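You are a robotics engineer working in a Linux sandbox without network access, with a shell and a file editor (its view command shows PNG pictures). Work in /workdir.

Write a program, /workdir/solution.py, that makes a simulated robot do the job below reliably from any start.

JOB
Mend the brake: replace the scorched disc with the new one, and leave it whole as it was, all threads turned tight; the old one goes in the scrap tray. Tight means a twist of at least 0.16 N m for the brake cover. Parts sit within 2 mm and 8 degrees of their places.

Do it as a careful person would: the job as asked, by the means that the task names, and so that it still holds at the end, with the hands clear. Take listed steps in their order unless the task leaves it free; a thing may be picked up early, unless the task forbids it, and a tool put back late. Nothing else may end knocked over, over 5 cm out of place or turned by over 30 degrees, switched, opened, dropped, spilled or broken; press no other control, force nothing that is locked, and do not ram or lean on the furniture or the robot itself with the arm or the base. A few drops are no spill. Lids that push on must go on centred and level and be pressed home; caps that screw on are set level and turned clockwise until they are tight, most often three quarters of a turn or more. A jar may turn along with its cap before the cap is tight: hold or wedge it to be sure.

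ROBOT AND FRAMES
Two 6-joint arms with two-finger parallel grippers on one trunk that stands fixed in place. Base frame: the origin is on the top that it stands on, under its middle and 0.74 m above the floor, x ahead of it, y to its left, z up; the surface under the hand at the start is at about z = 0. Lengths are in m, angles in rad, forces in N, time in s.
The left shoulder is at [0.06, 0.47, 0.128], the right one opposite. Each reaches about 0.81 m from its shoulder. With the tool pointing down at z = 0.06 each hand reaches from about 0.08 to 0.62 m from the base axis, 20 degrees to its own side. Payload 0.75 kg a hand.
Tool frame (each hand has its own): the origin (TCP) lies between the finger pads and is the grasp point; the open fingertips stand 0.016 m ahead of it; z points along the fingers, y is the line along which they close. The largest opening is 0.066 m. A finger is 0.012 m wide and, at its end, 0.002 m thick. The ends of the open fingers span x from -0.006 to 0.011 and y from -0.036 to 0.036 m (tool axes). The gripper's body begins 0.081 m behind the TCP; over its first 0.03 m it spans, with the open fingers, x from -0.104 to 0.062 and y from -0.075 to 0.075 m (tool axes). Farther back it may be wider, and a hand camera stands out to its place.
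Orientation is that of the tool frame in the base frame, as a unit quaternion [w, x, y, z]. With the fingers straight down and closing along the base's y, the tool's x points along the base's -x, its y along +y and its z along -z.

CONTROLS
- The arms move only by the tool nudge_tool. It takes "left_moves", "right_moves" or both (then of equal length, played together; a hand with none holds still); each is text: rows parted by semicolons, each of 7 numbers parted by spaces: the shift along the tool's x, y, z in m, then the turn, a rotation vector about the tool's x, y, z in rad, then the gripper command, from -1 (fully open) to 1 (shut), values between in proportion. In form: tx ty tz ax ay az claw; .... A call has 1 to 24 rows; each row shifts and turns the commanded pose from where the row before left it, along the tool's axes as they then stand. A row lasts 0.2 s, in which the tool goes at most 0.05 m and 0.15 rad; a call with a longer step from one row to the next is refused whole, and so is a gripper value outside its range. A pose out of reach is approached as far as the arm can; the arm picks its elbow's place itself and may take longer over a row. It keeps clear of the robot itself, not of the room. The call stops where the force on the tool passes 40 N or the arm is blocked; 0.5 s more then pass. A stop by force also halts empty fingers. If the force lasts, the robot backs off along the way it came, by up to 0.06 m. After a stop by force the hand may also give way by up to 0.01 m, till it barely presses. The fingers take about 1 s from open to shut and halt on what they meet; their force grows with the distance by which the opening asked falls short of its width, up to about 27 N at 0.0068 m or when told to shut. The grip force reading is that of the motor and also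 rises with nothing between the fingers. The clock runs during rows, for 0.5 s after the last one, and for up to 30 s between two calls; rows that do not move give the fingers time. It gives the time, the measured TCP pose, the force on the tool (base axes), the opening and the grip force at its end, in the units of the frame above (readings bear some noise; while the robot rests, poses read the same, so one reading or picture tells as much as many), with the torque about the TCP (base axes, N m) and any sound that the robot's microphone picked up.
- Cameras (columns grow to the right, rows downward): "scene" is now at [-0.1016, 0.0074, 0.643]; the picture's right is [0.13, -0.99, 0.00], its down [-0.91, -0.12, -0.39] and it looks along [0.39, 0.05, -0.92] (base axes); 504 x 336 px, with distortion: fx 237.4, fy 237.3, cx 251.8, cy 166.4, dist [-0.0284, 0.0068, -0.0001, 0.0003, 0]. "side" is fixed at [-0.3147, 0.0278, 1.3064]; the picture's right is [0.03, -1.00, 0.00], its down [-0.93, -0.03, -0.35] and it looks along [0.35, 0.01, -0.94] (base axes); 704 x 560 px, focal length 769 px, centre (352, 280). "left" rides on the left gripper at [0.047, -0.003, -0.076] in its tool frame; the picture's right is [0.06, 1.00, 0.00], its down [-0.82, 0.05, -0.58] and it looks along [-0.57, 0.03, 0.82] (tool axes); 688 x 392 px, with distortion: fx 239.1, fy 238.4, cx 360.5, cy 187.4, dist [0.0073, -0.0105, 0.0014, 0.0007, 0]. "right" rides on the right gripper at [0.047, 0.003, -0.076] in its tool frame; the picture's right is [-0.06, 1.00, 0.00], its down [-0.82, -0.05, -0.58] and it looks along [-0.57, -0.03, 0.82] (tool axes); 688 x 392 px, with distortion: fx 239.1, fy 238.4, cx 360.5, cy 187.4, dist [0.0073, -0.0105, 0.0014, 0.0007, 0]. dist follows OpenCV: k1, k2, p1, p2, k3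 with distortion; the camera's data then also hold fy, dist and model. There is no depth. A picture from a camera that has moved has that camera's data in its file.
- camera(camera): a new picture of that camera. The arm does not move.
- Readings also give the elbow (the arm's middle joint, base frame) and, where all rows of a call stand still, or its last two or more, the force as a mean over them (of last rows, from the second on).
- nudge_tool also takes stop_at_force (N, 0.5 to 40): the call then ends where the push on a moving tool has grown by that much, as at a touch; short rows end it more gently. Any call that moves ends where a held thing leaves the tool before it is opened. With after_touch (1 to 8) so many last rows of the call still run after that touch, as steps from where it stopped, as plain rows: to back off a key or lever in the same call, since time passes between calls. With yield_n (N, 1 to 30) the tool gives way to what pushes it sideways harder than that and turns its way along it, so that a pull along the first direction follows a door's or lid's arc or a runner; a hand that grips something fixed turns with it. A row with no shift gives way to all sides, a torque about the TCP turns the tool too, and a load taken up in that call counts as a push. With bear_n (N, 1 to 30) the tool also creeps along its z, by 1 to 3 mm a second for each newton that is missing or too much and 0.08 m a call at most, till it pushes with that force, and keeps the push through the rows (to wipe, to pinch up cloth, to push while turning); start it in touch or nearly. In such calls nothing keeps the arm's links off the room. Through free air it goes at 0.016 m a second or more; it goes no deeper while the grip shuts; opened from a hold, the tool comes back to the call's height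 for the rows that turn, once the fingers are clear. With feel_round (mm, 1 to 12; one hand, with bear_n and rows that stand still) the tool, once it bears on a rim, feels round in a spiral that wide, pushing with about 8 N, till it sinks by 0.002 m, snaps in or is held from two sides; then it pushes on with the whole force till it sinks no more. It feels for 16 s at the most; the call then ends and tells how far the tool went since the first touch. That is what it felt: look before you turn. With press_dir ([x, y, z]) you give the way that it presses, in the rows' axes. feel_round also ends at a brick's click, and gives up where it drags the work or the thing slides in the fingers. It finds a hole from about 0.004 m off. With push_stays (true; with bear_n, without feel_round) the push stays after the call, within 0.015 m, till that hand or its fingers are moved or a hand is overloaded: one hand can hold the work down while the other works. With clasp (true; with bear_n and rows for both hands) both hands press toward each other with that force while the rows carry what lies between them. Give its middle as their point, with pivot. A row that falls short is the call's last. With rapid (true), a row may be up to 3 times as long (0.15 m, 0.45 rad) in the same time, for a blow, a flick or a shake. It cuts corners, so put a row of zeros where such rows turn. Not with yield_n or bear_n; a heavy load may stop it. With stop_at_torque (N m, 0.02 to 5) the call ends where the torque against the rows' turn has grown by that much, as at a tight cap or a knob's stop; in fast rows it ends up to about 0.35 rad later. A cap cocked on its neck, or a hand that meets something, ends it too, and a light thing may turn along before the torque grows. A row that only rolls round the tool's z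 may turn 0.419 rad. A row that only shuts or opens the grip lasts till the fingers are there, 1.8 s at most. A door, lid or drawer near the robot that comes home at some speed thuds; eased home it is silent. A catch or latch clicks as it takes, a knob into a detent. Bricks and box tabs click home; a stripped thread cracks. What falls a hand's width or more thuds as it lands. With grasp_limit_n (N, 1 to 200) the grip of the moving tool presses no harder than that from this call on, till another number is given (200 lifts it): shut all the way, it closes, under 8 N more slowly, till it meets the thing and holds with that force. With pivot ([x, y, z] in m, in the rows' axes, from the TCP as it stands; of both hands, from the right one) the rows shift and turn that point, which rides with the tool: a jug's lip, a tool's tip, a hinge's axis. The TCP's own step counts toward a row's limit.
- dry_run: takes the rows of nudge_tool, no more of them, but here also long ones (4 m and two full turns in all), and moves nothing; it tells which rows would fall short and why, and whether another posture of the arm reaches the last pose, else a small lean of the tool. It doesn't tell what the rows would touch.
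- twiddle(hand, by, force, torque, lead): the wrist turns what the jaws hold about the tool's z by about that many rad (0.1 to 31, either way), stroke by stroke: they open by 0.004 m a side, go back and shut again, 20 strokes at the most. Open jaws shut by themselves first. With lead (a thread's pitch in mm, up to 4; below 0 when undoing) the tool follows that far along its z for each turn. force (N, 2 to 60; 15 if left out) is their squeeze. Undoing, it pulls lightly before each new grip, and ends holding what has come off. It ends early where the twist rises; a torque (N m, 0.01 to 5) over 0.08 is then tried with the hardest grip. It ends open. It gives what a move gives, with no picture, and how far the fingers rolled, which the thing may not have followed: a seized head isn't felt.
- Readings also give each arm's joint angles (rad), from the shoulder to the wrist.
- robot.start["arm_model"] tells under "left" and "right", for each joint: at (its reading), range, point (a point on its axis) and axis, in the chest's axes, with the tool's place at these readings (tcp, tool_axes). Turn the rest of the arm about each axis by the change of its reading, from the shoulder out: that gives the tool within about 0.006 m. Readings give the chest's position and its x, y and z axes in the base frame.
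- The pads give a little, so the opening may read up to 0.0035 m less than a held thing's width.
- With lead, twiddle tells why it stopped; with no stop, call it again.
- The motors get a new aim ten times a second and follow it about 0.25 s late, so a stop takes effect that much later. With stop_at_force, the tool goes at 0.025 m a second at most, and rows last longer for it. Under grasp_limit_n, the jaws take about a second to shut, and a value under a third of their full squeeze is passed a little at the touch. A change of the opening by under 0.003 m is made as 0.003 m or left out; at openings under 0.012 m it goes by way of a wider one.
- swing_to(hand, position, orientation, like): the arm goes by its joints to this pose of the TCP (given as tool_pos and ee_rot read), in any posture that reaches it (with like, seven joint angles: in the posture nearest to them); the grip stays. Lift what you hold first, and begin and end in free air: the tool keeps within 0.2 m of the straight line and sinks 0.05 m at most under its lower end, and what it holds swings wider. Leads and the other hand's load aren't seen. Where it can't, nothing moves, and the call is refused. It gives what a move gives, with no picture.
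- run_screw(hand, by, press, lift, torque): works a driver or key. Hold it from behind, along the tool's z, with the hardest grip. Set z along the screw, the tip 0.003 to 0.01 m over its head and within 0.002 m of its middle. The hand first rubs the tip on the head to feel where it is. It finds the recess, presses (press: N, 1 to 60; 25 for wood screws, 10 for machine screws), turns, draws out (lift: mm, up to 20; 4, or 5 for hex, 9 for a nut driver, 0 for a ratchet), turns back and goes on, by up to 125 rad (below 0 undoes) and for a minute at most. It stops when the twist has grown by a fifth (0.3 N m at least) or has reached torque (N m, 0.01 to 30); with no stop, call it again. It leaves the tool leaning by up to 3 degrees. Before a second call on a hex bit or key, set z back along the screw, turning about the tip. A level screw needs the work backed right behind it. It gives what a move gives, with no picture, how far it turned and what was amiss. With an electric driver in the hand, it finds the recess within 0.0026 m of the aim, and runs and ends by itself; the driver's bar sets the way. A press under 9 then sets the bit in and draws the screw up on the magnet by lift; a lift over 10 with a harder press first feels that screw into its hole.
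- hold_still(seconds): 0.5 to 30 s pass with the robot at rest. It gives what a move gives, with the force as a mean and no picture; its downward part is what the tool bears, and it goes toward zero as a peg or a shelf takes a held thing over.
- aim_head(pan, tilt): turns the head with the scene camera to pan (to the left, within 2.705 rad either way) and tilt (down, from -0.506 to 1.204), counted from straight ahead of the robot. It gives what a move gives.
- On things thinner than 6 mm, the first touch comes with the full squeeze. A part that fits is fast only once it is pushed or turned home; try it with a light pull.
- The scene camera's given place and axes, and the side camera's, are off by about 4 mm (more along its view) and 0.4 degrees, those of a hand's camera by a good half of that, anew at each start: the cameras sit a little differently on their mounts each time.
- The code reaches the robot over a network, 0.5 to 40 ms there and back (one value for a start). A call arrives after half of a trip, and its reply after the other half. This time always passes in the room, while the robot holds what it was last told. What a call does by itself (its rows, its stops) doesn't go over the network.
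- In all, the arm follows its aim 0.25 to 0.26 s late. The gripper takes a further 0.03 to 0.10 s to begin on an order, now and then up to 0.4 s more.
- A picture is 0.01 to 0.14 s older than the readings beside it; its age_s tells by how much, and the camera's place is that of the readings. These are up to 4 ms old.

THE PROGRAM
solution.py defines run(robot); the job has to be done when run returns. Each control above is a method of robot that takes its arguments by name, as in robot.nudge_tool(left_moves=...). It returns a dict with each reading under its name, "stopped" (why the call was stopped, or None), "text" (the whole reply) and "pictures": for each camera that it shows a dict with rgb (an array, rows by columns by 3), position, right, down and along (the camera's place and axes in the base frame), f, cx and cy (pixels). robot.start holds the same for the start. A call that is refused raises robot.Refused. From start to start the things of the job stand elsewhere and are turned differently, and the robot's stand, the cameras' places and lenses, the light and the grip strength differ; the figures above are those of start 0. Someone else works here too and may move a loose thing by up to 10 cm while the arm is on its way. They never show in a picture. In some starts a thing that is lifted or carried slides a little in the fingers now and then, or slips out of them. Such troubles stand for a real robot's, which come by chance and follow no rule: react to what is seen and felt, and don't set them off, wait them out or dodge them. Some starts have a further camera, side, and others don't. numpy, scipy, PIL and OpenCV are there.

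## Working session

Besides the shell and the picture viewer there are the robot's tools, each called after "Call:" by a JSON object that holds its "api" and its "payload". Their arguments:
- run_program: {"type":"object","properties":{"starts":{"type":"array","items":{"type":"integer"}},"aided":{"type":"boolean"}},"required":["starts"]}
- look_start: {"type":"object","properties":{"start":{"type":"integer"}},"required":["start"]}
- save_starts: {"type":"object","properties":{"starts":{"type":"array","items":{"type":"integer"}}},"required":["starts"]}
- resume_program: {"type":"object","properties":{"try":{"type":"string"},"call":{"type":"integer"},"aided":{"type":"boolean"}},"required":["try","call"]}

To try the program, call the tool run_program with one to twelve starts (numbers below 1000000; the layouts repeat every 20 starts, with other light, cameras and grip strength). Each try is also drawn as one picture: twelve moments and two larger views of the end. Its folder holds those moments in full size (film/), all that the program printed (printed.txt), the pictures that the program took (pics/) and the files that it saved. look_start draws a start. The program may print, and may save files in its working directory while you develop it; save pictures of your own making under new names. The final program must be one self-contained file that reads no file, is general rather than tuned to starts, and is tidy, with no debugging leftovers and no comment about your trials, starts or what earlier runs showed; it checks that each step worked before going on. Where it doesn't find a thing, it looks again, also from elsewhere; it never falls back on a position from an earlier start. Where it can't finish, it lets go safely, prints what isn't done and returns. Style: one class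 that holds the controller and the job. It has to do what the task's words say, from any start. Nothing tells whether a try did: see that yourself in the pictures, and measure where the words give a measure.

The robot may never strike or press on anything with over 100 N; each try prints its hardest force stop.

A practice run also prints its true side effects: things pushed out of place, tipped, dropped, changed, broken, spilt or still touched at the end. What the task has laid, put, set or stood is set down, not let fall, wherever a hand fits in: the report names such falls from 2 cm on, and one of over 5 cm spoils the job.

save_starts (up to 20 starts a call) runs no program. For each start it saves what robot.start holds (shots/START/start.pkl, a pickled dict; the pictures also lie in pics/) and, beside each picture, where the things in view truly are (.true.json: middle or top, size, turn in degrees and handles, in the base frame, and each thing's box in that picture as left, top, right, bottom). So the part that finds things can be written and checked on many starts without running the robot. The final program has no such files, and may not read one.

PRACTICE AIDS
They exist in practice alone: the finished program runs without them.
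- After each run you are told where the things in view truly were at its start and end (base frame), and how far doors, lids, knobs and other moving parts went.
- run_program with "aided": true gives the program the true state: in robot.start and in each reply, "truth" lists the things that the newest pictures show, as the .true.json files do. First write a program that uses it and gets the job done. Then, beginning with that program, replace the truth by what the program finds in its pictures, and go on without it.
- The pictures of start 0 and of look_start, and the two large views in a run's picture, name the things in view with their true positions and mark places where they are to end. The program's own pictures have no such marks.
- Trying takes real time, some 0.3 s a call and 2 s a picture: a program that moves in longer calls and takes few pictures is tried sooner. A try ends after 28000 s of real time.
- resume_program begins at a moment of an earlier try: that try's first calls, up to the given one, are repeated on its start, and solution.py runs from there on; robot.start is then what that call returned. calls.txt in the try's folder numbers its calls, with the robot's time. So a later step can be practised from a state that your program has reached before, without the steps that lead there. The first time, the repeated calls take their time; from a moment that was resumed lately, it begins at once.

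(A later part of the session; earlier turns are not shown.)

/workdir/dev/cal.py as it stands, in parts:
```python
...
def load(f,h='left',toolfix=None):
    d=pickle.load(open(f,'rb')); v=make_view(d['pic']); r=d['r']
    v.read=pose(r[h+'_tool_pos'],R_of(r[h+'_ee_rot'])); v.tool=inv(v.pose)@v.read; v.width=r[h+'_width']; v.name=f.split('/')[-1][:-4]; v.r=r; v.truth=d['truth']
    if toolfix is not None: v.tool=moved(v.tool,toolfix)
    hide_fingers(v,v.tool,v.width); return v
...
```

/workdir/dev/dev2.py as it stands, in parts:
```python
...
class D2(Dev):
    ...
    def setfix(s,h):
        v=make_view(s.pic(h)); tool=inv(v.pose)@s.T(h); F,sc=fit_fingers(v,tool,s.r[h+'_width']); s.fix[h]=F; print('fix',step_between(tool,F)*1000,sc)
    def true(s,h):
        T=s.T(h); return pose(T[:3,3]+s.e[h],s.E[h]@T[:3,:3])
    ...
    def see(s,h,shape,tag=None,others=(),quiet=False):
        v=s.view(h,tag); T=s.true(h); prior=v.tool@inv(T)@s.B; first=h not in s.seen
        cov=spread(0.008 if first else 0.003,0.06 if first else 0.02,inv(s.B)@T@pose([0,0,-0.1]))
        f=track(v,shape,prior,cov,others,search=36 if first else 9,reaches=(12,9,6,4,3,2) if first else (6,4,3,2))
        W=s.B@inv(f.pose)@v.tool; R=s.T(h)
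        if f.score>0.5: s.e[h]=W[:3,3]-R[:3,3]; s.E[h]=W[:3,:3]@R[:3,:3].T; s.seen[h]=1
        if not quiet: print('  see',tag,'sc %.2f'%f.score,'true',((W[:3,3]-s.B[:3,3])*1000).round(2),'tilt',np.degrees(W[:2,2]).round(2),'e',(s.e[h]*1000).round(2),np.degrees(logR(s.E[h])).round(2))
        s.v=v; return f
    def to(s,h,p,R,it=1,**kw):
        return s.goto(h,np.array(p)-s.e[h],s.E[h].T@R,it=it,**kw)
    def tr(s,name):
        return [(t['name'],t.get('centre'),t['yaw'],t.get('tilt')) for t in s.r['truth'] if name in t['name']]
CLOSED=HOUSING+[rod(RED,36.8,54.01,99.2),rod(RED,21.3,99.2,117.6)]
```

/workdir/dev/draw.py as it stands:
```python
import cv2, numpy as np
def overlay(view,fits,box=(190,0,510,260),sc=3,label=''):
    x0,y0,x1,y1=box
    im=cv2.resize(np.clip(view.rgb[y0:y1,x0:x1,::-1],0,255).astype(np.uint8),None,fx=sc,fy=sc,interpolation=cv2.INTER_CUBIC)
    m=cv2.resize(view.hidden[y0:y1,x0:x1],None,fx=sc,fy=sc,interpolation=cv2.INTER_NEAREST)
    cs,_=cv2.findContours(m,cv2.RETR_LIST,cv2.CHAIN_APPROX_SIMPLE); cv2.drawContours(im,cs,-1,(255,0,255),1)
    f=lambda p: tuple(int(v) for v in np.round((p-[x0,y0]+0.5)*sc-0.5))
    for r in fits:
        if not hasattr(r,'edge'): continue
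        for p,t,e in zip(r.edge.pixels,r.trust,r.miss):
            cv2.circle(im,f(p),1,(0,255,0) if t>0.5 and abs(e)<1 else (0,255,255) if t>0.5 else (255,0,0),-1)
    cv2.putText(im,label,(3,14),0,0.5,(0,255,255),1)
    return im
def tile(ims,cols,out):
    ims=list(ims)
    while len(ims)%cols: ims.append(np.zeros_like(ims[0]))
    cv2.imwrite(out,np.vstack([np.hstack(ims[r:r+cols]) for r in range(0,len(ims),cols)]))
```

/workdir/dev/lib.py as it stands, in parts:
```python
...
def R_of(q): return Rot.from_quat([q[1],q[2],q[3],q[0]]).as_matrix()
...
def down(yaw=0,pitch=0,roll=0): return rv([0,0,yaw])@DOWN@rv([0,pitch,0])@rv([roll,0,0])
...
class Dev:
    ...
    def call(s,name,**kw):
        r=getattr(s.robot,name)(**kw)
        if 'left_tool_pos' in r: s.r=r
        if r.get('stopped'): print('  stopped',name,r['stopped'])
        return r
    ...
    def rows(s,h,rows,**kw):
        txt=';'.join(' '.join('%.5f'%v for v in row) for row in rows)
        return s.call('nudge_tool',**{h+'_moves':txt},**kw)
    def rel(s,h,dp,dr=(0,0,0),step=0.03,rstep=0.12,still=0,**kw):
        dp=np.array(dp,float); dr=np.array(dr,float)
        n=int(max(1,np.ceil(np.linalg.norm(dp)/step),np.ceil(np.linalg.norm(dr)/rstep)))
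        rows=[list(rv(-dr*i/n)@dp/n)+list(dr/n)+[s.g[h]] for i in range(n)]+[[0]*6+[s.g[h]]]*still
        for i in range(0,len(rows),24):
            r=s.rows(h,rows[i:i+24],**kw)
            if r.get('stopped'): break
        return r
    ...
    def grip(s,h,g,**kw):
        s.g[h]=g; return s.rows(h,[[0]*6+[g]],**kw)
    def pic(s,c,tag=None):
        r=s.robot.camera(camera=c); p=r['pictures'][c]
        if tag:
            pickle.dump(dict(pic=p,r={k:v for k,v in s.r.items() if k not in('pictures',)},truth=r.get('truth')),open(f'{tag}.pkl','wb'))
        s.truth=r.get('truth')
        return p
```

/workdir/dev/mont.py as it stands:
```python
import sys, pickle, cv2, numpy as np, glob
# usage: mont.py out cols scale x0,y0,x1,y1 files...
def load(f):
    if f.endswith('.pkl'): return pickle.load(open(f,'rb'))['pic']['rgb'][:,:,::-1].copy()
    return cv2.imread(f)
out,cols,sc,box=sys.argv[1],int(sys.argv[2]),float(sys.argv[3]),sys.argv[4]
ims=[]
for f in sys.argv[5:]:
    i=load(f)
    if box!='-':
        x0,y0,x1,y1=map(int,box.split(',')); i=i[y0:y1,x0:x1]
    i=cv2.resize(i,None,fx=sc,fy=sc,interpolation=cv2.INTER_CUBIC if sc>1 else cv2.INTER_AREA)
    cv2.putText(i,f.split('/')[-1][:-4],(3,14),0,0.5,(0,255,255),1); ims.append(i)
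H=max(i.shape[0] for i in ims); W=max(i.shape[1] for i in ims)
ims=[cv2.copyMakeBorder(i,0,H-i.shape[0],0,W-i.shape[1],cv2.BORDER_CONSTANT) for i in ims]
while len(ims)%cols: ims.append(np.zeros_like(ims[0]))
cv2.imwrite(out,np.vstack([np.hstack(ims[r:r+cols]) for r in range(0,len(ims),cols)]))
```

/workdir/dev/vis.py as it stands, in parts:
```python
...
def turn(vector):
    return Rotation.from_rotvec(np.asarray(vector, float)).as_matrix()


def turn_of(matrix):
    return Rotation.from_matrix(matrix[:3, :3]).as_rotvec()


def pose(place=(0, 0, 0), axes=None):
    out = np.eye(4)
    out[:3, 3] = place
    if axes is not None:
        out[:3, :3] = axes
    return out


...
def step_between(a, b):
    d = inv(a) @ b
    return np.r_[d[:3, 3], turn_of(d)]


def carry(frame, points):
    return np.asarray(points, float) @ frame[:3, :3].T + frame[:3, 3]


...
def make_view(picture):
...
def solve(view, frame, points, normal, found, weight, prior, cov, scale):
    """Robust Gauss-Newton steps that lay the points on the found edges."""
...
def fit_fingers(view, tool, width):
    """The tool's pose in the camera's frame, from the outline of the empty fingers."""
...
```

Call:
{"api": "run_program", "payload": {"starts": [0], "aided": true}}

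```text
start 0: the program ran to its end; ended at 51 s after 108 calls; force stops 0; side effects: none; picture: runs/006_start0/film.png
truly, at the start (base frame, m): disc middle [0.059, 0.17, 0.011], turned 77.0 degrees; brake cover middle [0.205, 0.07, 0.086], turned -90.0 degrees; brake tray top [0.136, -0.147, 0.004], turned -105.0 degrees; brake leaflet middle [0.486, 0.053, 0.133], turned -101.0 degrees; scrap tray middle [0.136, -0.147, 0.014], turned -105.0 degrees
truly, at the end (base frame, m): disc middle [0.059, 0.17, 0.011], turned 77.0 degrees; brake cover middle [0.205, 0.07, 0.086], turned -90.0 degrees; brake tray top [0.136, -0.147, 0.004], turned -105.0 degrees; scrap tray middle [0.136, -0.147, 0.014], turned -105.0 degrees; brake leaflet middle [0.486, 0.053, 0.133], turned -101.0 degrees
tilt [-0.36 -0.19] e [ 7.83  8.78 -1.39] [ 3.24  1.03 -1.46]
1 [  0.9  -4.5 147.4]   see None sc 0.96 true [  1.    -4.5  147.33] tilt [-0.35 -0.26] e [ 7.9   8.8  -1.47] [ 3.17  1.03 -1.47]
1 [  1.1  -4.9 147.2]   see None sc 0.96 true [  1.15  -4.96 147.27] tilt [-0.31 -0.39] e [ 7.95  8.74 -1.43] [ 3.05  0.98 -1.33]
1 [  1.3  -5.3 146.9]   see None sc 0.97 true [  1.22  -5.35 146.86] tilt [-0.28 -0.43] e [ 7.92  8.65 -1.44] [ 3.12  0.95 -1.45]
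1 [  1.4  -5.9 147. ]   see None sc 0.96 true [  1.32  -5.71 146.72] tilt [-0.24 -0.51] e [ 7.82  8.79 -1.68] [ 3.16  1.02 -1.43]
-1 [  1.2  -5.6 146.5]   see None sc 0.97 true [  1.3   -5.65 146.61] tilt [-0.25 -0.5 ] e [ 7.9   8.75 -1.59] [ 3.17  1.03 -1.39]
-1 [  1.3  -5.7 146.5]   see None sc 0.97 true [  1.29  -5.62 146.47] tilt [-0.27 -0.48] e [ 7.89  8.78 -1.63] [ 3.19  1.06 -1.39]
-1 [  1.2  -5.3 146.4]   see None sc 0.97 true [  1.19  -5.39 146.41] tilt [-0.31 -0.4 ] e [ 7.89  8.71 -1.59] [ 3.15  0.98 -1.45]
-1 [  1.   -4.8 146.2]   see None sc 0.97 true [  1.04  -4.92 146.33] tilt [-0.37 -0.28] e [ 7.94  8.58 -1.47] [ 3.16  0.92 -1.33]
-1 [  0.5  -4.  146.3]   see None sc 0.96 true [  0.62  -3.83 146.31] tilt [-0.46  0.03] e [ 8.02  8.77 -1.49] [ 3.12  0.91 -1.41]
-1 [  0.6  -3.8 146.3]   see None sc 0.96 true [  0.63  -3.83 146.4 ] tilt [-0.48  0.07] e [ 8.03  8.77 -1.4 ] [ 3.15  0.93 -1.4 ]
-1 [  0.3  -2.6 146.4]   see None sc 0.96 true [  0.21  -2.68 146.56] tilt [-0.59  0.38] e [ 7.91  8.72 -1.24] [ 3.13  1.04 -1.4 ]
-1 [  0.1  -2.3 146.9]   see None sc 0.97 true [  0.05  -2.22 146.86] tilt [-0.64  0.51] e [ 7.85  8.78 -1.24] [ 3.14  1.09 -1.41]
converge
  see None sc 0.96 true [  1.99  -3.39 148.4 ] tilt [ 0.04 -0.13] e [ 8.09  8.81 -1.6 ] [ 3.19  1.   -1.41]
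  see None sc 0.97 true [  0.53  -0.03 150.76] tilt [ 0.09 -0.23] e [ 8.03  8.97 -1.64] [ 3.21  0.95 -1.48]
  see None sc 0.97 true [  0.3   -0.03 150.77] tilt [ 0.16 -0.18] e [ 8.    8.87 -1.63] [ 3.26  0.99 -1.44]
  see None sc 0.97 true [ -0.55   1.57 150.87] tilt [0.12 0.35] e [ 7.95  8.87 -1.23] [ 3.1   1.03 -1.35]
  see None sc 0.97 true [ -1.42   0.15 150.95] tilt [-0.07 -0.05] e [ 7.78  8.65 -1.45] [ 3.15  0.99 -1.38]
  see None sc 0.97 true [ -1.    -0.22 151.01] tilt [ 0.06 -0.16] e [ 7.8   8.68 -1.49] [ 3.17  0.96 -1.38]
  see None sc 0.97 true [ -0.79  -0.89 151.1 ] tilt [ 0.14 -0.32] e [ 8.21  8.71 -1.5 ] [ 3.13  1.   -1.38]
  see None sc 0.97 true [ -1.12  -0.69 151.05] tilt [-0.02 -0.3 ] e [ 8.28  8.71 -1.55] [ 3.26  1.05 -1.36]
```

```bash
cd /workdir; cat $(ls -d runs/*/ | tail -1)printed.txt | sed 's/see None//' | head -36
```

```text
fix [ 1.2521  2.0433 -2.2555  0.0038 -0.0039 -0.0958] 1.0
   sc 0.97 true [ -1.87   8.31 169.26] tilt [-0.62  3.13] e [ 7.93  8.71 -0.44] [ 3.24  1.11 -1.31]
   sc 0.97 true [ -0.76  -2.98 153.41] tilt [-0.15 -0.72] e [ 8.04  8.82 -1.49] [ 3.18  0.93 -1.47]
axis 0
1 [ -0.8  -3.3 152.9]    sc 0.97 true [ -0.71  -3.21 152.92] tilt [-0.11 -0.81] e [ 8.09  8.89 -1.48] [ 3.21  0.89 -1.37]
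1 [ -0.9  -3.3 152.8]    sc 0.97 true [ -0.77  -3.15 152.73] tilt [-0.14 -0.78] e [ 8.23  9.05 -1.57] [ 3.12  0.93 -1.34]
1 [ -1.4  -3.2 152.5]    sc 0.97 true [ -1.32  -3.24 152.54] tilt [-0.13 -0.75] e [ 8.28  9.06 -1.56] [ 3.15  0.91 -1.39]
1 [ -3.2  -3.4 152.4]    sc 0.99 true [ -3.28  -3.52 152.38] tilt [-0.15 -0.64] e [ 8.22  8.98 -1.62] [ 3.14  0.93 -1.41]
1 [ -4.   -3.7 152.2]    sc 0.99 true [ -4.06  -3.79 152.27] tilt [-0.19 -0.61] e [ 8.14  8.91 -1.53] [ 3.17  0.86 -1.36]
1 [ -4.9  -3.9 152.2]    sc 0.99 true [ -4.82  -3.98 152.19] tilt [-0.18 -0.61] e [ 8.18  8.82 -1.51] [ 3.18  0.86 -1.35]
-1 [ -4.8  -4.  152.1]    sc 0.99 true [ -4.94  -3.98 152.11] tilt [-0.21 -0.6 ] e [ 8.06  8.82 -1.49] [ 3.18  0.88 -1.37]
-1 [ -5.   -4.  151.9]    sc 0.99 true [ -5.    -3.99 151.96] tilt [-0.19 -0.58] e [ 8.1   8.81 -1.44] [ 3.09  0.86 -1.39]
-1 [ -5.1  -3.6 151.9]    sc 0.99 true [ -5.13  -3.68 151.93] tilt [-0.23 -0.45] e [ 8.07  8.72 -1.37] [ 3.1   0.91 -1.36]
-1 [ -5.   -3.7 151.9]    sc 0.99 true [ -4.91  -3.72 151.69] tilt [-0.22 -0.45] e [ 8.19  8.68 -1.61] [ 3.1   0.89 -1.45]
-1 [ -3.5  -3.2 149.5]    sc 0.99 true [ -3.84  -3.47 149.71] tilt [-0.28 -0.22] e [ 7.86  8.43 -1.39] [ 3.22  0.96 -1.44]
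-1 [ -3.8  -3.4 149.7]    sc 0.99 true [ -3.82  -3.38 149.68] tilt [-0.31 -0.17] e [ 7.88  8.42 -1.42] [ 3.15  0.98 -1.34]
-1 [ -2.8  -3.3 149.6]    sc 0.97 true [ -2.68  -3.04 149.7 ] tilt [-0.34 -0.17] e [ 8.02  8.66 -1.3 ] [ 3.15  1.01 -1.34]
-1 [ -2.6  -3.1 149.7]    sc 0.97 true [ -2.59  -3.09 149.69] tilt [-0.35 -0.18] e [ 8.01  8.71 -1.31] [ 3.15  1.03 -1.35]
axis 1
1 [ -1.1  -3.1 150. ]    sc 0.97 true [ -1.21  -2.83 149.73] tilt [-0.34 -0.24] e [ 7.89  8.97 -1.57] [ 3.2   1.01 -1.46]
1 [ -0.7  -2.6 149.7]    sc 0.97 true [ -0.69  -2.65 149.68] tilt [-0.35 -0.23] e [ 7.91  8.95 -1.62] [ 3.2   1.02 -1.47]
1 [ -0.7  -2.5 149.7]    sc 0.97 true [ -0.64  -2.6  149.62] tilt [-0.37 -0.23] e [ 7.96  8.9  -1.68] [ 3.21  1.04 -1.48]
1 [ -0.7  -2.6 149.6]    sc 0.97 true [ -0.58  -2.56 149.52] tilt [-0.38 -0.21] e [ 8.12  8.94 -1.78] [ 3.22  1.05 -1.44]
1 [ -1.   -0.8 146.4]    sc 0.97 true [ -1.04  -0.87 146.82] tilt [-0.48  0.09] e [ 8.06  8.83 -1.38] [ 3.18  1.04 -1.39]
1 [ -1.2   0.1 145.8]    sc 0.97 true [ -1.31   0.04 145.74] tilt [-0.54  0.27] e [ 7.99  8.74 -1.46] [ 3.13  1.1  -1.52]
-1 [ -0.7  -0.1 145.6]    sc 0.97 true [ -0.72   0.08 145.68] tilt [-0.52  0.21] e [ 7.98  8.88 -1.42] [ 3.07  1.09 -1.5 ]
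-1 [ -0.6   0.2 145.7]    sc 0.97 true [ -0.67   0.13 145.72] tilt [-0.52  0.2 ] e [ 7.93  8.83 -1.38] [ 3.06  1.09 -1.49]
-1 [ -0.7   0.1 145.8]    sc 0.97 true [ -0.63   0.09 145.8 ] tilt [-0.51  0.19] e [ 7.97  8.79 -1.4 ] [ 3.16  1.07 -1.49]
-1 [ -0.6   0.2 146. ]    sc 0.97 true [ -0.65   0.2  146.02] tilt [-0.52  0.24] e [ 7.95  8.8  -1.38] [ 3.1   1.08 -1.49]
-1 [ -0.1  -0.8 147.8]    sc 0.96 true [ -0.25  -0.7  147.64] tilt [-0.49  0.06] e [ 7.85  8.9  -1.56] [ 3.15  1.05 -1.34]
-1 [ -0.1  -1.5 148.6]    sc 0.97 true [  0.05  -1.6  148.83] tilt [-0.44 -0.05] e [ 8.05  8.8  -1.37] [ 3.16  1.   -1.46]
-1 [  0.3  -1.7 147.8]    sc 0.97 true [  0.15  -1.87 147.87] tilt [-0.48  0.05] e [ 7.85  8.63 -1.33] [ 3.14  1.04 -1.35]
-1 [  0.5  -3.3 148.3]    sc 0.96 true [  0.53  -3.08 148.24] tilt [-0.42 -0.01] e [ 7.93  8.82 -1.36] [ 3.19  1.09 -1.42]
axis 2
1 [  0.5  -3.3 147.8]    sc 0.96 true [  0.62  -3.24 147.84] tilt [-0.48  0.01] e [ 8.02  8.86 -1.36] [ 3.1   1.05 -1.43]
1 [  1.   -3.9 147.8]    sc 0.96 true [  0.83  -4.02 147.81] tilt [-0.36 -0.19] e [ 7.83  8.78 -1.39] [ 3.24  1.03 -1.46]
```

```bash
cd /workdir; cat > dev/kin.py <<'EOF'
from vis import *
J=[0,1,3,4,5,6]
class Kin:
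    def __init__(s,start,h):
        m=start['arm_model'][h]; C=pose(start['chest position'],np.array(start['chest axes']).T)
        s.at=np.array(m['at'])[J]; s.pt=carry(C,np.array(m['point'])[J]); s.ax=np.array(m['axis'])[J]@C[:3,:3].T
        s.ax/=np.linalg.norm(s.ax,axis=1)[:,None]
        s.T0=C@pose(m['tcp'],Rotation.from_matrix(np.array(m['tool_axes']).T).as_matrix()); s.range=np.array(m['range'])[J]
    def fk(s,q):
        T=np.eye(4); P=[];A=[]
        for a,p,d in zip(s.ax,s.pt,q-s.at):
            A.append(T[:3,:3]@a); P.append(carry(T,p)); R=turn(a*d); T=T@pose(p-R@p,R)
        T=T@s.T0; A=np.array(A)
        return T,np.vstack([np.cross(A,T[:3,3]-np.array(P)).T,A.T])
    def ik(s,T,q):
        q=np.array(q,float)
        for i in range(30):
            F,Jm=s.fk(q); e=np.r_[T[:3,3]-F[:3,3],turn_of(T[:3,:3]@F[:3,:3].T)]
            if np.abs(e).max()<1e-7: break
            d=np.linalg.solve(Jm.T@Jm+1e-6*np.eye(6),Jm.T@e); q+=d*min(1,0.4/np.abs(d).max())
        return q
EOF
cat > solution.py <<'EOF'
import sys; sys.path.insert(0,'/workdir/dev')
from dev2 import *
from kin import *
def run(robot):
    d=D2(robot,pose([0.205,0.07,0])); L=[]
    d.call('swing_to',hand='right',position=[0.15,-0.3,0.25],orientation=[0,0,1,0])
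    for h,p in (('left',[0.17,0.06,0.17]),('right',[0.17,0.0,0.17])):
        K=Kin(robot.start,h); C=pose(p,down())
        d.call('swing_to',hand=h,position=[0.15,0.25 if h=='left' else -0.25,0.28],orientation=[0,0,1,0])
        d.call('swing_to',hand=h,position=p,orientation=[0,0,1,0])
        qc=K.ik(C,np.array(d.r[h+'_joint angles'])[J])
        for st in [0]+[-1]*22+[1]*30+[-1]*22+[3]*8+[-3]*8:
            qc=qc+st*0.0015*np.array([1,1,-1,1,1,1]); N=K.fk(qc)[0]; s=step_between(C,N); C=N
            d.rows(h,[list(s)+[-1]]); q=np.array(d.r[h+'_joint angles'])[J]
            q2=K.ik(d.T(h),q)
            L.append(np.r_[qc,q,q2,K.fk(q)[1].T@np.r_[d.r[h+'_wrist_force'],d.r[h+'_ft_torque']]])
        d.call('swing_to',hand=h,position=[0.15,0.3 if h=='left' else -0.3,0.28],orientation=[0,0,1,0])
    np.save('L.npy',L)
EOF
```

```text
(no output)
```

Call:
{"api": "run_program", "payload": {"starts": [0,13]}}

```text
start 0: the program ran to its end; ended at 142 s after 189 calls; force stops 0; side effects: none; picture: runs/007_start0/film.png
truly, at the start (base frame, m): disc middle [0.059, 0.17, 0.011], turned 77.0 degrees; brake cover middle [0.205, 0.07, 0.086], turned -90.0 degrees; brake tray top [0.136, -0.147, 0.004], turned -105.0 degrees; brake leaflet middle [0.486, 0.053, 0.133], turned -101.0 degrees; scrap tray middle [0.136, -0.147, 0.014], turned -105.0 degrees
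truly, at the end (base frame, m): disc middle [0.059, 0.17, 0.011], turned 77.0 degrees; brake cover middle [0.205, 0.07, 0.086], turned -90.0 degrees; brake tray top [0.136, -0.147, 0.004], turned -105.0 degrees; scrap tray middle [0.136, -0.147, 0.014], turned -105.0 degrees

start 13: the program ran to its end; ended at 142 s after 189 calls; force stops 0; side effects: none; picture: runs/007_start13/film.png
truly, at the start (base frame, m): disc middle [0.143, 0.278, 0.011], turned 13.0 degrees; brake cover middle [0.155, 0.07, 0.086], turned -90.0 degrees; brake tray top [0.142, -0.149, 0.004], turned -72.0 degrees; brake leaflet middle [0.334, -0.06, 0.133], turned -93.0 degrees
truly, at the end (base frame, m): disc middle [0.143, 0.278, 0.011], turned 13.0 degrees; brake cover middle [0.155, 0.07, 0.086], turned -90.0 degrees; brake tray top [0.142, -0.149, 0.004], turned -72.0 degrees; scrap tray middle [0.142, -0.149, 0.014], turned -72.0 degrees; brake leaflet middle [0.334, -0.06, 0.133], turned -93.0 degrees
```

```bash
cd /workdir; python3 -c "import matplotlib; print(matplotlib.__version__)"; cat > dev/pl.py <<'EOF'
import numpy as np, cv2
def plot(series,w=270,h=230,title=''):
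    im=np.full((h,w,3),255,np.uint8); X=np.concatenate([s[0] for s in series]); Y=np.concatenate([s[1] for s in series])
    x0,x1,y0,y1=X.min(),X.max(),Y.min(),Y.max()
    for (x,y),c in zip(series,[(0,0,0),(0,0,255),(255,0,0),(0,160,0)]):
        P=np.c_[10+(x-x0)/(x1-x0+1e-12)*(w-20),h-10-(y-y0)/(y1-y0+1e-12)*(h-35)].astype(np.int32)
        cv2.polylines(im,[P],False,c,1,cv2.LINE_AA)
    cv2.putText(im,f'{title} y {y0:.1f}..{y1:.1f}',(3,14),0,0.45,(0,0,0),1); cv2.rectangle(im,(0,0),(w-1,h-1),(128,128,128))
    return im
EOF
python3 - <<'EOF'
import sys; sys.path.insert(0,'/workdir/dev')
from pl import *; from draw import tile; import glob
np.set_printoptions(precision=2,suppress=True)
ims=[]
for f in sorted(glob.glob('/workdir/runs/*/L.npy'))[-2:]:
    for L in np.split(np.load(f),2):
        print(((L[:,12:18]-L[:,6:12])*1000).mean(0),((L[:,12:18]-L[:,6:12])*1000).std(0), 'k',np.array([np.polyfit(L[:,j]-L[:,12+j],L[:,18+j],1)[0] for j in range(6)]), 'zero',np.array([np.polyfit(L[:,18+j],L[:,j]-L[:,12+j],1)[1]*1000 for j in range(6)]))
        for j in range(6):
            t=np.arange(len(L)); ims.append(plot([(t,(L[:,j]-L[:,6+j])*1000),(t,(L[:,j]-L[:,12+j])*1000)],title=f'lag{j}'))
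tile(ims,6,'/workdir/v/a.png')
EOF
```

```text
[ 0.46  0.77 -1.1  -0.03  0.14  0.14] [0.75 0.97 1.04 0.9  1.15 1.  ] k [ -25.17   22.57 -168.26  -22.73  144.17   -7.25] zero [  0.67 -18.23 -10.05  -0.25   0.77   0.89]
[ 0.3  -1.01  2.11  0.15 -1.2   0.26] [0.79 0.82 1.17 1.03 1.28 0.98] k [ -24.7    19.68 -172.    -20.4    22.74  -11.46] zero [  0.31 -21.63  -6.64  -0.94  -2.33   2.22]
[-0.06 -0.71  1.25 -0.53 -0.52 -0.07] [0.78 0.77 1.05 0.82 1.2  1.09] k [ -22.88   17.42 -182.2   -21.59  102.22   -9.89] zero [ -0.09 -16.32 -10.85   0.23   0.82   0.14]
[ 0.22  1.12 -1.66  0.07  0.76  0.13] [0.76 1.04 1.43 1.11 1.49 1.08] k [ -24.07   31.99 -159.19  -23.94   26.16   -7.93] zero [  0.05 -22.43  -6.36   0.34  -3.15   0.87]Traceback (most recent call last):
  File "<string>", line 1, in <module>
    import matplotlib; print(matplotlib.__version__)
    ^^^^^^^^^^^^^^^^^
ModuleNotFoundError: No module named 'matplotlib'
```

View /workdir/v/a.png

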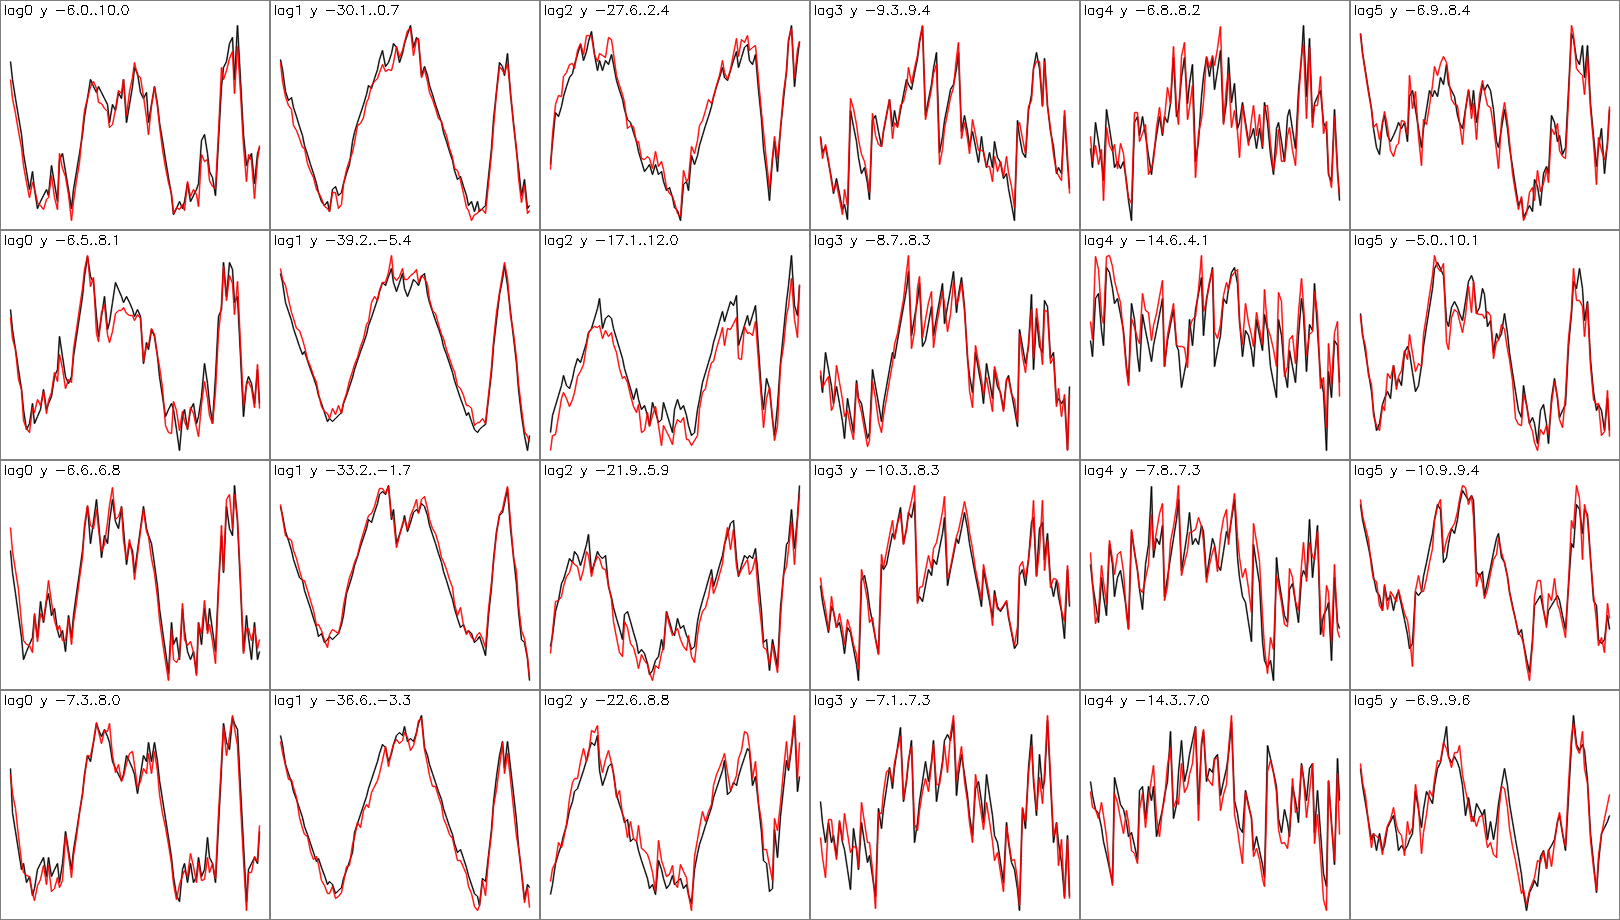

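```bash
cd /workdir; cat > dev/dev3.py <<'EOF'
from dev2 import *
from kin import *
BAND=np.array([4,13,10,3.5,2.5,3.5])*1e-3
class D3(D2):
    def __init__(s,robot,B):
        super().__init__(robot,B); s.K={h:Kin(robot.start,h) for h in s.g}; s.play={h:np.zeros(6) for h in s.g}
    def q(s,h): return s.K[h].ik(s.T(h),np.array(s.r[h+'_joint angles'])[J])
    def step(s,h,target,gain=1.0,tol=0.0004,**kw):
        """one move toward the true pose target with dead-band feed-forward"""
        K=s.K[h]; q=s.q(h); goal=K.ik(pose(target[:3,3]-s.e[h],s.E[h].T@target[:3,:3]),q); e=(goal-q)*gain
        Jm=K.fk(q)[1]; lever=np.maximum(np.linalg.norm(Jm[:3],axis=0),0.08)
        act=np.abs(e)*lever>tol
        want=np.where(act,np.sign(e)*BAND,np.clip(s.play[h],-0.6*BAND,0.6*BAND))
        dq=np.where(act,e,0)+want-np.clip(s.play[h],-BAND,BAND)
        d=step_between(K.fk(q)[0],K.fk(q+dq)[0])
        r=s.rel(h,d[:3],d[3:],**kw)
        s.play[h]=np.clip(s.play[h]+dq-(s.q(h)-q),-BAND,BAND)
        return r
    def err(s,h,target):
        T=s.true(h); return T[:3,3]-target[:3,3],turn_of(T[:3,:3]@target[:3,:3].T)
    def settle(s,h,target,tol=0.0006,ztol=0.001,n=12,verbose=False,**kw):
        for i in range(n):
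            s.step(h,target,**kw); a,b=s.err(h,target)
            if verbose: print('    ',(a*1000).round(1),np.degrees(b).round(1))
            if np.hypot(*a[:2])<tol and abs(a[2])<ztol and np.abs(b).max()<0.012: break
        return i+1
EOF
cat > solution.py <<'EOF'
import sys; sys.path.insert(0,'/workdir/dev')
from dev3 import *
def run(robot):
    d=D3(robot,pose([0.205,0.07,0])); h='left'; B=d.B[:3,3]
    d.setfix(h)
    d.call('swing_to',hand='right',position=[0.15,-0.3,0.25],orientation=[0,0,1,0])
    d.to(h,[0.25,0.2,0.3],down()); d.to(h,B+[-0.01,0,0.17],down(),it=2,still=1); d.see(h,CLOSED)
    rng=np.random.default_rng(0)
    print([d.settle(h,pose(B+[0,0,0.16]+rng.uniform(-0.01,0.01,3),down()),verbose=k<3) for k in range(16)])
    def cov(tag): d.st(h,tag); print('    j6',d.r['left_joint angles'][6],d.tr('cover'))
    d.to(h,B+[0,0,0.16],down(-1.57));d.to(h,B+[0,0,0.16],down(-3.1)); d.rel(h,[0,0,0],[0,0,0.9])
    for s in range(4):
        d.settle(h,pose(B+[0,0,0.145],down(-4.0))); d.see(h,CLOSED)
        d.settle(h,pose(B+[0,0,0.122+0.002*s],down(-4.0))); d.see(h,CLOSED)
        d.grip(h,1); cov('gripped')
        for i in range(4):
            d.rel(h,[0,0,-0.002*1.4/6.28],[0,0,-1.4],rstep=0.3); cov('turn')
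        z=d.T(h)[2,3]
        d.rel(h,[0,0,-0.012],still=2); cov('pull'); 
        if d.T(h)[2,3]>z+0.003: break
        d.rel(h,[0,0,0.012],still=2)
        d.grip(h,-1); cov('open'); d.rel(h,[0,0,-0.03])
        d.rel(h,[0,0,0],[0,0,5.6],rstep=0.4)
    d.pic(h,'d0')
    d.rel(h,[0,0,-0.06]); cov('up'); d.pic(h,'d1'); d.pic('scene','d2')
EOF
```

```text
(no output)
```

Call:
{"api": "run_program", "payload": {"starts": [0], "aided": true}}

```text
start 0: the program ran to its end; ended at 178 s after 204 calls; force stops 0; side effects: brake cover is still touched; picture: runs/008_start0/film.png
truly, at the start (base frame, m): disc middle [0.059, 0.17, 0.011], turned 77.0 degrees; brake cover middle [0.205, 0.07, 0.086], turned -90.0 degrees; brake tray top [0.136, -0.147, 0.004], turned -105.0 degrees; brake leaflet middle [0.486, 0.053, 0.133], turned -101.0 degrees; scrap tray middle [0.136, -0.147, 0.014], turned -105.0 degrees
truly, at the end (base frame, m): disc middle [0.059, 0.17, 0.011], turned 77.0 degrees; brake magnet middle [0.205, 0.07, 0.079], turned -90.0 degrees; brake cover middle [0.203, 0.076, 0.159], turned 110.0 degrees; scorched disc middle [0.205, 0.07, 0.072], turned -90.0 degrees; brake tray top [0.136, -0.147, 0.004], turned -105.0 degrees; scrap tray middle [0.136, -0.147, 0.014], turned -105.0 degrees; brake leaflet middle [0.486, 0.053, 0.133], turned -101.0 degrees
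426 gf 26.8
    j6 -1.34 [('brake cover', [0.205, 0.07, 0.089], -89.0, 0)]
turn left t 148.9 p [197.3  62.  129.7] rot [ -1.8  -0.9 -67.4] F [-2.6, 4.9, 3.3] M [0.03, 0.42, -0.12] w 0.0423 gf 26.4
    j6 0.058 [('brake cover', [0.205, 0.07, 0.09], -10.0, 0)]
turn left t 150.4 p [196.9  60.5 129.7] rot [-2.1  0.7 12.9] F [-3.0, 5.6, 0.6] M [-0.45, 0.09, -0.07] w 0.0423 gf 26.8
    j6 1.456 [('brake cover', [0.205, 0.07, 0.09], 70.0, 0)]
turn left t 152.0 p [197.7  60.  130. ] rot [-1.7  2.1 93. ] F [-2.6, 4.9, 0.7] M [0.06, 0.58, -0.11] w 0.0423 gf 26.6
    j6 2.857 [('brake cover', [0.205, 0.07, 0.09], 150.0, 0)]
pull left t 153.1 p [197.8  60.  130. ] rot [-1.   1.5 93.2] F [-1.9, 3.1, -16.4] M [-0.38, -0.25, -0.09] w 0.0423 gf 27.0
    j6 2.862 [('brake cover', [0.205, 0.07, 0.09], 150.0, 0)]
open left t 155.5 p [198.9  57.4 130. ] rot [-1.9  1.9 93.3] F [-0.3, -2.0, 0.8] M [0.04, 0.0, -0.04] w 0.066 gf 0.0
    j6 2.864 [('brake cover', [0.205, 0.07, 0.09], 150.0, 0)]
  see None sc 0.80 true [  0.55   0.17 142.86] tilt [ 0.02 -0.09] e [ 7.45  9.77 -5.24] [ 2.31  0.26 -2.31]
  see None sc 0.82 true [ -0.3   -0.63 128.31] tilt [-0.01 -0.09] e [ 7.4   9.67 -5.39] [ 2.27  0.2  -2.38]
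gripped left t 170.0 p [197.7  61.1 132.8] rot [ -1.5   2.8 133.6] F [1.4, -3.9, 0.8] M [0.0, 0.03, -0.06] w 0.0426 gf 27.0
    j6 -2.714 [('brake cover', [0.205, 0.07, 0.09], 151.0, 0)]
turn left t 171.5 p [197.7  61.  133. ] rot [  -0.9   -3.4 -146.7] F [1.0, -5.7, -0.4] M [-0.37, -0.2, -0.12] w 0.0426 gf 26.6
    j6 -1.326 [('brake cover', [0.205, 0.07, 0.091], -130.0, 0)]
turn left t 173.1 p [197.4  61.  133.4] rot [ -2.3  -1.6 -66.6] F [1.4, -5.1, -0.3] M [-0.16, 0.02, -0.05] w 0.0426 gf 26.6
    j6 0.073 [('brake cover', [0.205, 0.07, 0.091], -50.0, 0)]
turn left t 174.6 p [197.   60.6 134.3] rot [-2.8  0.5 13.6] F [-0.7, -2.6, -4.4] M [-0.48, -0.1, -0.06] w 0.0426 gf 27.1
    j6 1.47 [('brake cover', [0.205, 0.07, 0.092], 30.0, 1)]
turn left t 176.2 p [198.5  62.8 134.5] rot [-1.8  1.8 94. ] F [1.5, -4.0, 0.0] M [0.06, -0.02, -0.09] w 0.0426 gf 26.6
    j6 2.875 [('brake cover', [0.205, 0.071, 0.092], 110.0, 2)]
pull left t 177.3 p [198.   65.2 141. ] rot [-1.2  1.5 94.1] F [0.2, -0.6, -4.8] M [-0.06, -0.06, 0.0] w 0.0426 gf 27.2
    j6 2.875 [('brake cover', [0.205, 0.073, 0.099], 110.0, 3)]
up left t 178.2 p [197.1  68.7 201. ] rot [-0.9  1.4 94.3] F [-0.9, 0.6, -4.5] M [-0.05, 0.02, -0.04] w 0.0426 gf 26.8
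    j6 2.88 [('brake cover', [0.204, 0.076, 0.159], 110.0, 3)]
```

```bash
cd /workdir; cat $(ls -d runs/*/ | tail -1)printed.txt | sed "s/see None//; s/left t //; s/'brake cover', //; s/ gf.*//" | head -42
```

```text
fix [ 1.2521  2.0433 -2.2555  0.0038 -0.0039 -0.0958] 1.0
   sc 0.97 true [ -2.56   8.44 169.32] tilt [-0.57  3.14] e [ 7.84  8.74 -0.38] [ 3.14  1.07 -1.3 ]
     [-2.7 -1.9 -2.8] [ 0.3  0.5 -0.3]
     [-0.7 -0.2 -4.5] [ 0.4  0.4 -0. ]
     [ 0.6 -0.1  0.4] [-0.1 -0.1  0.3]
     [ 0.8 -0.6  0.8] [-0.2 -0.1  0.3]
     [ 0.7 -0.5  1. ] [-0.2 -0.1  0.3]
     [0.3 0.5 0.9] [0.1 0.  0.2]
     [ 0.1 -0.4 -2.6] [0.4 0.1 0.2]
     [ 0.1 -0.5 -2.1] [0.3 0.1 0.3]
     [-0.3  0.3 -0.9] [0.4 0.1 0.3]
     [-0.7  0.2  2.5] [-0.6 -0.2 -0.3]
     [-1.1  1.8  1.4] [-0.2  0.2 -0. ]
     [ 0.8 -0.9 -0.7] [0.2 0.  0.1]
     [ 0.7 -0.2  0.2] [-0.1 -0.2  0.1]
     [-0.3  0.7  0.4] [-0.1  0.   0.1]
     [ 0.4 -0.8 -0.6] [-0.2  0.   0.2]
     [-1.   0.2 -0.1] [0.3 0.4 0.2]
     [ 0.5 -0.5  2. ] [-0.5 -0.3  0.2]
     [ 0.1 -0.8  1.2] [-0.2 -0.1  0.2]
     [-0.4 -0.2  0.6] [0.2 0.1 0.2]
     [-2.5  0.4  0.6] [-0.1  0.1  0.2]
     [-0.7  1.  -2.2] [0.4 0.1 0.1]
     [ 0.1 -0.2 -0.5] [-0.1  0.  -0.2]
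[9, 10, 3, 7, 4, 3, 4, 12, 9, 2, 3, 6, 10, 3, 3, 5]
   sc 0.98 true [ -0.73   0.65 142.84] tilt [ 0.93 -0.08] e [ 7.27  9.15 -1.96] [ 3.08  0.13 -1.48]
   sc 0.98 true [ -0.53  -0.17 121.19] tilt [-0.06 -0.36] e [ 7.27  9.03 -1.61] [ 2.97  0.18 -1.43]
gripped 95.5 p [197.7  61.4 122.2] rot [ -1.6   3.9 132.7] F [2.1, -4.9, 0.8] M [0.09, 0.07, -0.1] w 0.0429
    j6 -2.737 [([0.205, 0.07, 0.086], -90.0, 0)]
turn 97.0 p [197.6  61.1 122.4] rot [  -1.4   -4.5 -147.3] F [0.1, -2.9, -0.4] M [-0.58, -0.31, -0.07] w 0.0429
    j6 -1.342 [([0.205, 0.07, 0.087], -10.0, 0)]
turn 98.5 p [197.8  61.  122.7] rot [ -2.9  -2.2 -67. ] F [0.8, -5.5, -0.2] M [-0.14, -0.09, -0.03] w 0.0429
    j6 0.061 [([0.205, 0.07, 0.087], 70.0, 0)]
turn 100.0 p [197.9  61.1 123.3] rot [-3.4  0.3 13. ] F [-0.3, -2.6, 0.7] M [-0.72, -0.14, -0.08] w 0.0429
    j6 1.459 [([0.205, 0.07, 0.087], 151.0, 0)]
turn 101.5 p [197.7  61.3 123.5] rot [-2.7  2.7 93. ] F [0.8, -4.3, -4.2] M [-0.24, -0.47, -0.09] w 0.0429
    j6 2.854 [([0.205, 0.07, 0.088], -130.0, 0)]
pull 102.7 p [197.7  61.4 123.7] rot [-2.3  2.4 93.1] F [1.6, -4.1, -22.6] M [-0.51, -0.31, -0.06] w 0.0429
    j6 2.857 [([0.205, 0.07, 0.088], -129.0, 0)]
open 104.7 p [197.8  62.3 123.3] rot [-2.2  2.3 93.3] F [1.0, -3.2, -0.9] M [-0.08, 0.01, -0.02] w 0.0657
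    j6 2.859 [([0.205, 0.07, 0.088], -129.0, 0)]
   sc 0.95 true [ -0.2    0.37 142.93] tilt [-0.06  0.13] e [ 7.2   9.47 -2.87] [ 2.84  0.19 -1.56]
```

```bash
cd /workdir; tail -3 runs/008_start0/calls.txt; cat >> dev/dev3.py <<'EOF'
def resumed(robot,start,B,e=None):
    st=pickle.load(open(f'/workdir/shots/{start}/start.pkl','rb'))
    print('arm_model' in robot.start)
    robot.start.setdefault('arm_model',st['arm_model'])
    d=D3(robot,B)
    for h in d.g:
        v=make_view(st['pictures'][h]); tool=inv(v.pose)@pose(st[h+'_tool_pos'],R_of(st[h+'_ee_rot'])); d.fix[h]=fit_fingers(v,tool,0.066)[0]
        if robot.start[h+'_finger_force']>5: d.g[h]=1
    d.e['left']=np.array([7.3,9,-1])*1e-3; d.E['left']=turn(np.radians([3.1,0.7,-1.4])); d.seen['left']=1
    return d
def tour(d,h,B,tag,views,shape=None):
    for k,(yaw,pitch,dist,off) in enumerate(views):
        R=down(yaw,pitch); p=B-R[:,2]*dist+R[:,0]*off
        d.to(h,p,R,it=2,still=1); d.pic(h,f'{tag}{k:02d}')
VIEWS=[(0,0,0.09,0.0),(0,0,0.05,0.01),(0,0.3,0.06,0.015),(0,-0.35,0.06,0.01),(0.8,0,0.06,0.01),(1.57,0,0.05,0.015),(1.57,0.4,0.05,0.01),(1.57,-0.3,0.06,0.015),(-0.8,0,0.06,0.01),(-1.57,0,0.05,0.015),(-1.57,-0.4,0.05,0.01),(-1.57,0.3,0.05,0.01)]
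EOF
cat > solution.py <<'EOF'
import sys; sys.path.insert(0,'/workdir/dev')
from dev3 import *
def run(robot):
    d=resumed(robot,0,pose([0.205,0.07,0])); h='left'; B=d.B[:3,3]
    d.to(h,[0.22,0.25,0.2],down(0.5)); d.settle(h,pose([0.22,0.25,0.085],down(0.5)),n=3); print(d.tr('cover')); d.pic(h,'c0')
    for i in range(7):
        d.rel(h,[0,0,0.004],still=2); d.st(h); print(d.tr('cover'),d.r['left_mean force'])
    d.grip(h,-1); d.rel(h,[0,0,-0.04]); d.pic(h,'c1'); print(d.tr('cover')); d.rel(h,[0,0,-0.06]); d.pic(h,'c2')
    tour(d,h,B+[0,0,0.08],'m',VIEWS)
    print(d.truth)
EOF
```

```text
202 178.2 s nudge_tool
203 178.2 s camera
204 178.2 s camera
```

Call:
{"api": "resume_program", "payload": {"try": "runs/008_start0", "call": 204, "aided": true}}

```text
start 0: the program ran to its end; ended at 231 s after 53 calls; force stops 0; side effects: none; picture: runs/009_start0/film.png
truly, at the start (base frame, m): disc middle [0.059, 0.17, 0.011], turned 77.0 degrees; brake cover middle [0.205, 0.07, 0.086], turned -90.0 degrees; brake tray top [0.136, -0.147, 0.004], turned -105.0 degrees; brake leaflet middle [0.486, 0.053, 0.133], turned -101.0 degrees; scrap tray middle [0.136, -0.147, 0.014], turned -105.0 degrees
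truly, at the end (base frame, m): disc middle [0.059, 0.17, 0.011], turned 77.0 degrees; brake magnet middle [0.205, 0.07, 0.079], turned -90.0 degrees; brake cover middle [0.22, 0.242, 0.032], turned 45.0 degrees; scorched disc middle [0.205, 0.07, 0.072], turned -90.0 degrees; brake tray top [0.136, -0.147, 0.004], turned -105.0 degrees; scrap tray middle [0.136, -0.147, 0.014], turned -105.0 degrees; brake leaflet middle [0.486, 0.053, 0.133], turned -101.0 degrees
True
[('brake cover', [0.214, 0.249, 0.044], 46.0, 5)]
 left t 185.3 p [213.  239.5  82.9] rot [-3.4  0.  29.9] F [-1.5, 2.3, 0.0] M [0.01, 0.05, -0.03] w 0.0426 gf 27.0
[('brake cover', [0.216, 0.247, 0.042], 46.0, 5)] [-0.57, 2.52, -0.37]
 left t 186.4 p [214.1 237.2  81.2] rot [-3.7 -0.1 29.9] F [0.7, 0.1, 1.1] M [-0.02, 0.02, -0.06] w 0.0426 gf 26.2
[('brake cover', [0.217, 0.244, 0.04], 46.0, 5)] [0.01, 0.9, 0.98]
 left t 187.5 p [215.3 236.2  78.8] rot [-3.9 -0.2 29.9] F [0.6, 0.5, 2.0] M [0.02, 0.03, -0.03] w 0.0426 gf 26.8
[('brake cover', [0.218, 0.243, 0.037], 46.0, 5)] [0.93, 0.16, 1.56]
 left t 188.6 p [214.9 235.3  75.3] rot [-4.1 -0.1 29.8] F [-0.9, -0.1, 4.4] M [0.11, -0.01, -0.04] w 0.0426 gf 26.7
[('brake cover', [0.219, 0.243, 0.033], 46.0, 2)] [-0.11, 0.21, 4.08]
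 left t 189.7 p [215.  234.7  74. ] rot [-4.2 -0.1 29.8] F [-1.2, 0.2, 10.3] M [0.46, 0.18, -0.01] w 0.0426 gf 26.7
[('brake cover', [0.22, 0.242, 0.032], 46.0, 1)] [-0.59, 0.28, 9.46]
 left t 190.8 p [215.  233.8  73.4] rot [-4.3 -0.2 29.8] F [-2.9, 2.4, 20.6] M [0.49, 0.29, 0.04] w 0.0426 gf 26.9
[('brake cover', [0.22, 0.242, 0.032], 46.0, 0)] [-2.66, 2.32, 19.01]
 left t 191.9 p [215.2 233.7  72.5] rot [-4.5 -0.2 29.8] F [-5.5, 6.1, 29.7] M [0.56, 0.33, 0.07] w 0.0426 gf 26.9
[('brake cover', [0.22, 0.242, 0.032], 45.0, 0)] [-4.47, 6.07, 29.21]
[('brake cover', [0.22, 0.242, 0.032], 45.0, 0)]
[{'name': 'disc', 'centre': [0.059, 0.17, 0.011], 'size': [0.046, 0.046, 0.021], 'yaw': 77.0, 'tilt': 0, 'foot_top_z': [0.0, 0.021]}, {'name': 'brake magnet', 'centre': [0.205, 0.07, 0.079], 'size': [0.064, 0.064, 0.028], 'yaw': -90.0, 'tilt': 0, 'foot_top_z': [0.065, 0.093]}, {'name': 'brake cover', 'centre': [0.22, 0.242, 0.032], 'size': [0.074, 0.074, 0.064], 'yaw': 45.0, 'tilt': 0, 'foot_top_z': [0.0, 0.064]}, {'name': 'scorched disc', 'centre': [0.205, 0.07, 0.072], 'size': [0.046, 0.046, 0.021], 'yaw': -90.0, 'tilt': 0, 'foot_top_z': [0.061, 0.082]}, {'name': 'brake tray', 'top': [0.136, -0.147, 0.004], 'size': [0.134, 0.094], 'yaw': -105.0}, {'name': 'scrap tray', 'centre': [0.136, -0.147, 0.014], 'size': [0.14, 0.1, 0.028], 'yaw': -105.0, 'tilt': 0, 'foot_top_z': [0.0, 0.028]}, {'name': 'brake leaflet', 'centre': [0.486, 0.053, 0.133], 'size': [0.42, 0.193, 0.265], 'yaw': -101.0, 'tilt': 0, 'foot_top_z': [0.0, 0.265]}]
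```

```bash
cd /workdir; python3 dev/mont.py v/a.png 3 2.3 230,20,470,220 runs/009_start0/m0[012357].pkl runs/009_start0/m10.pkl runs/008_start0/d[01].pkl
```

```text
(no output)
```

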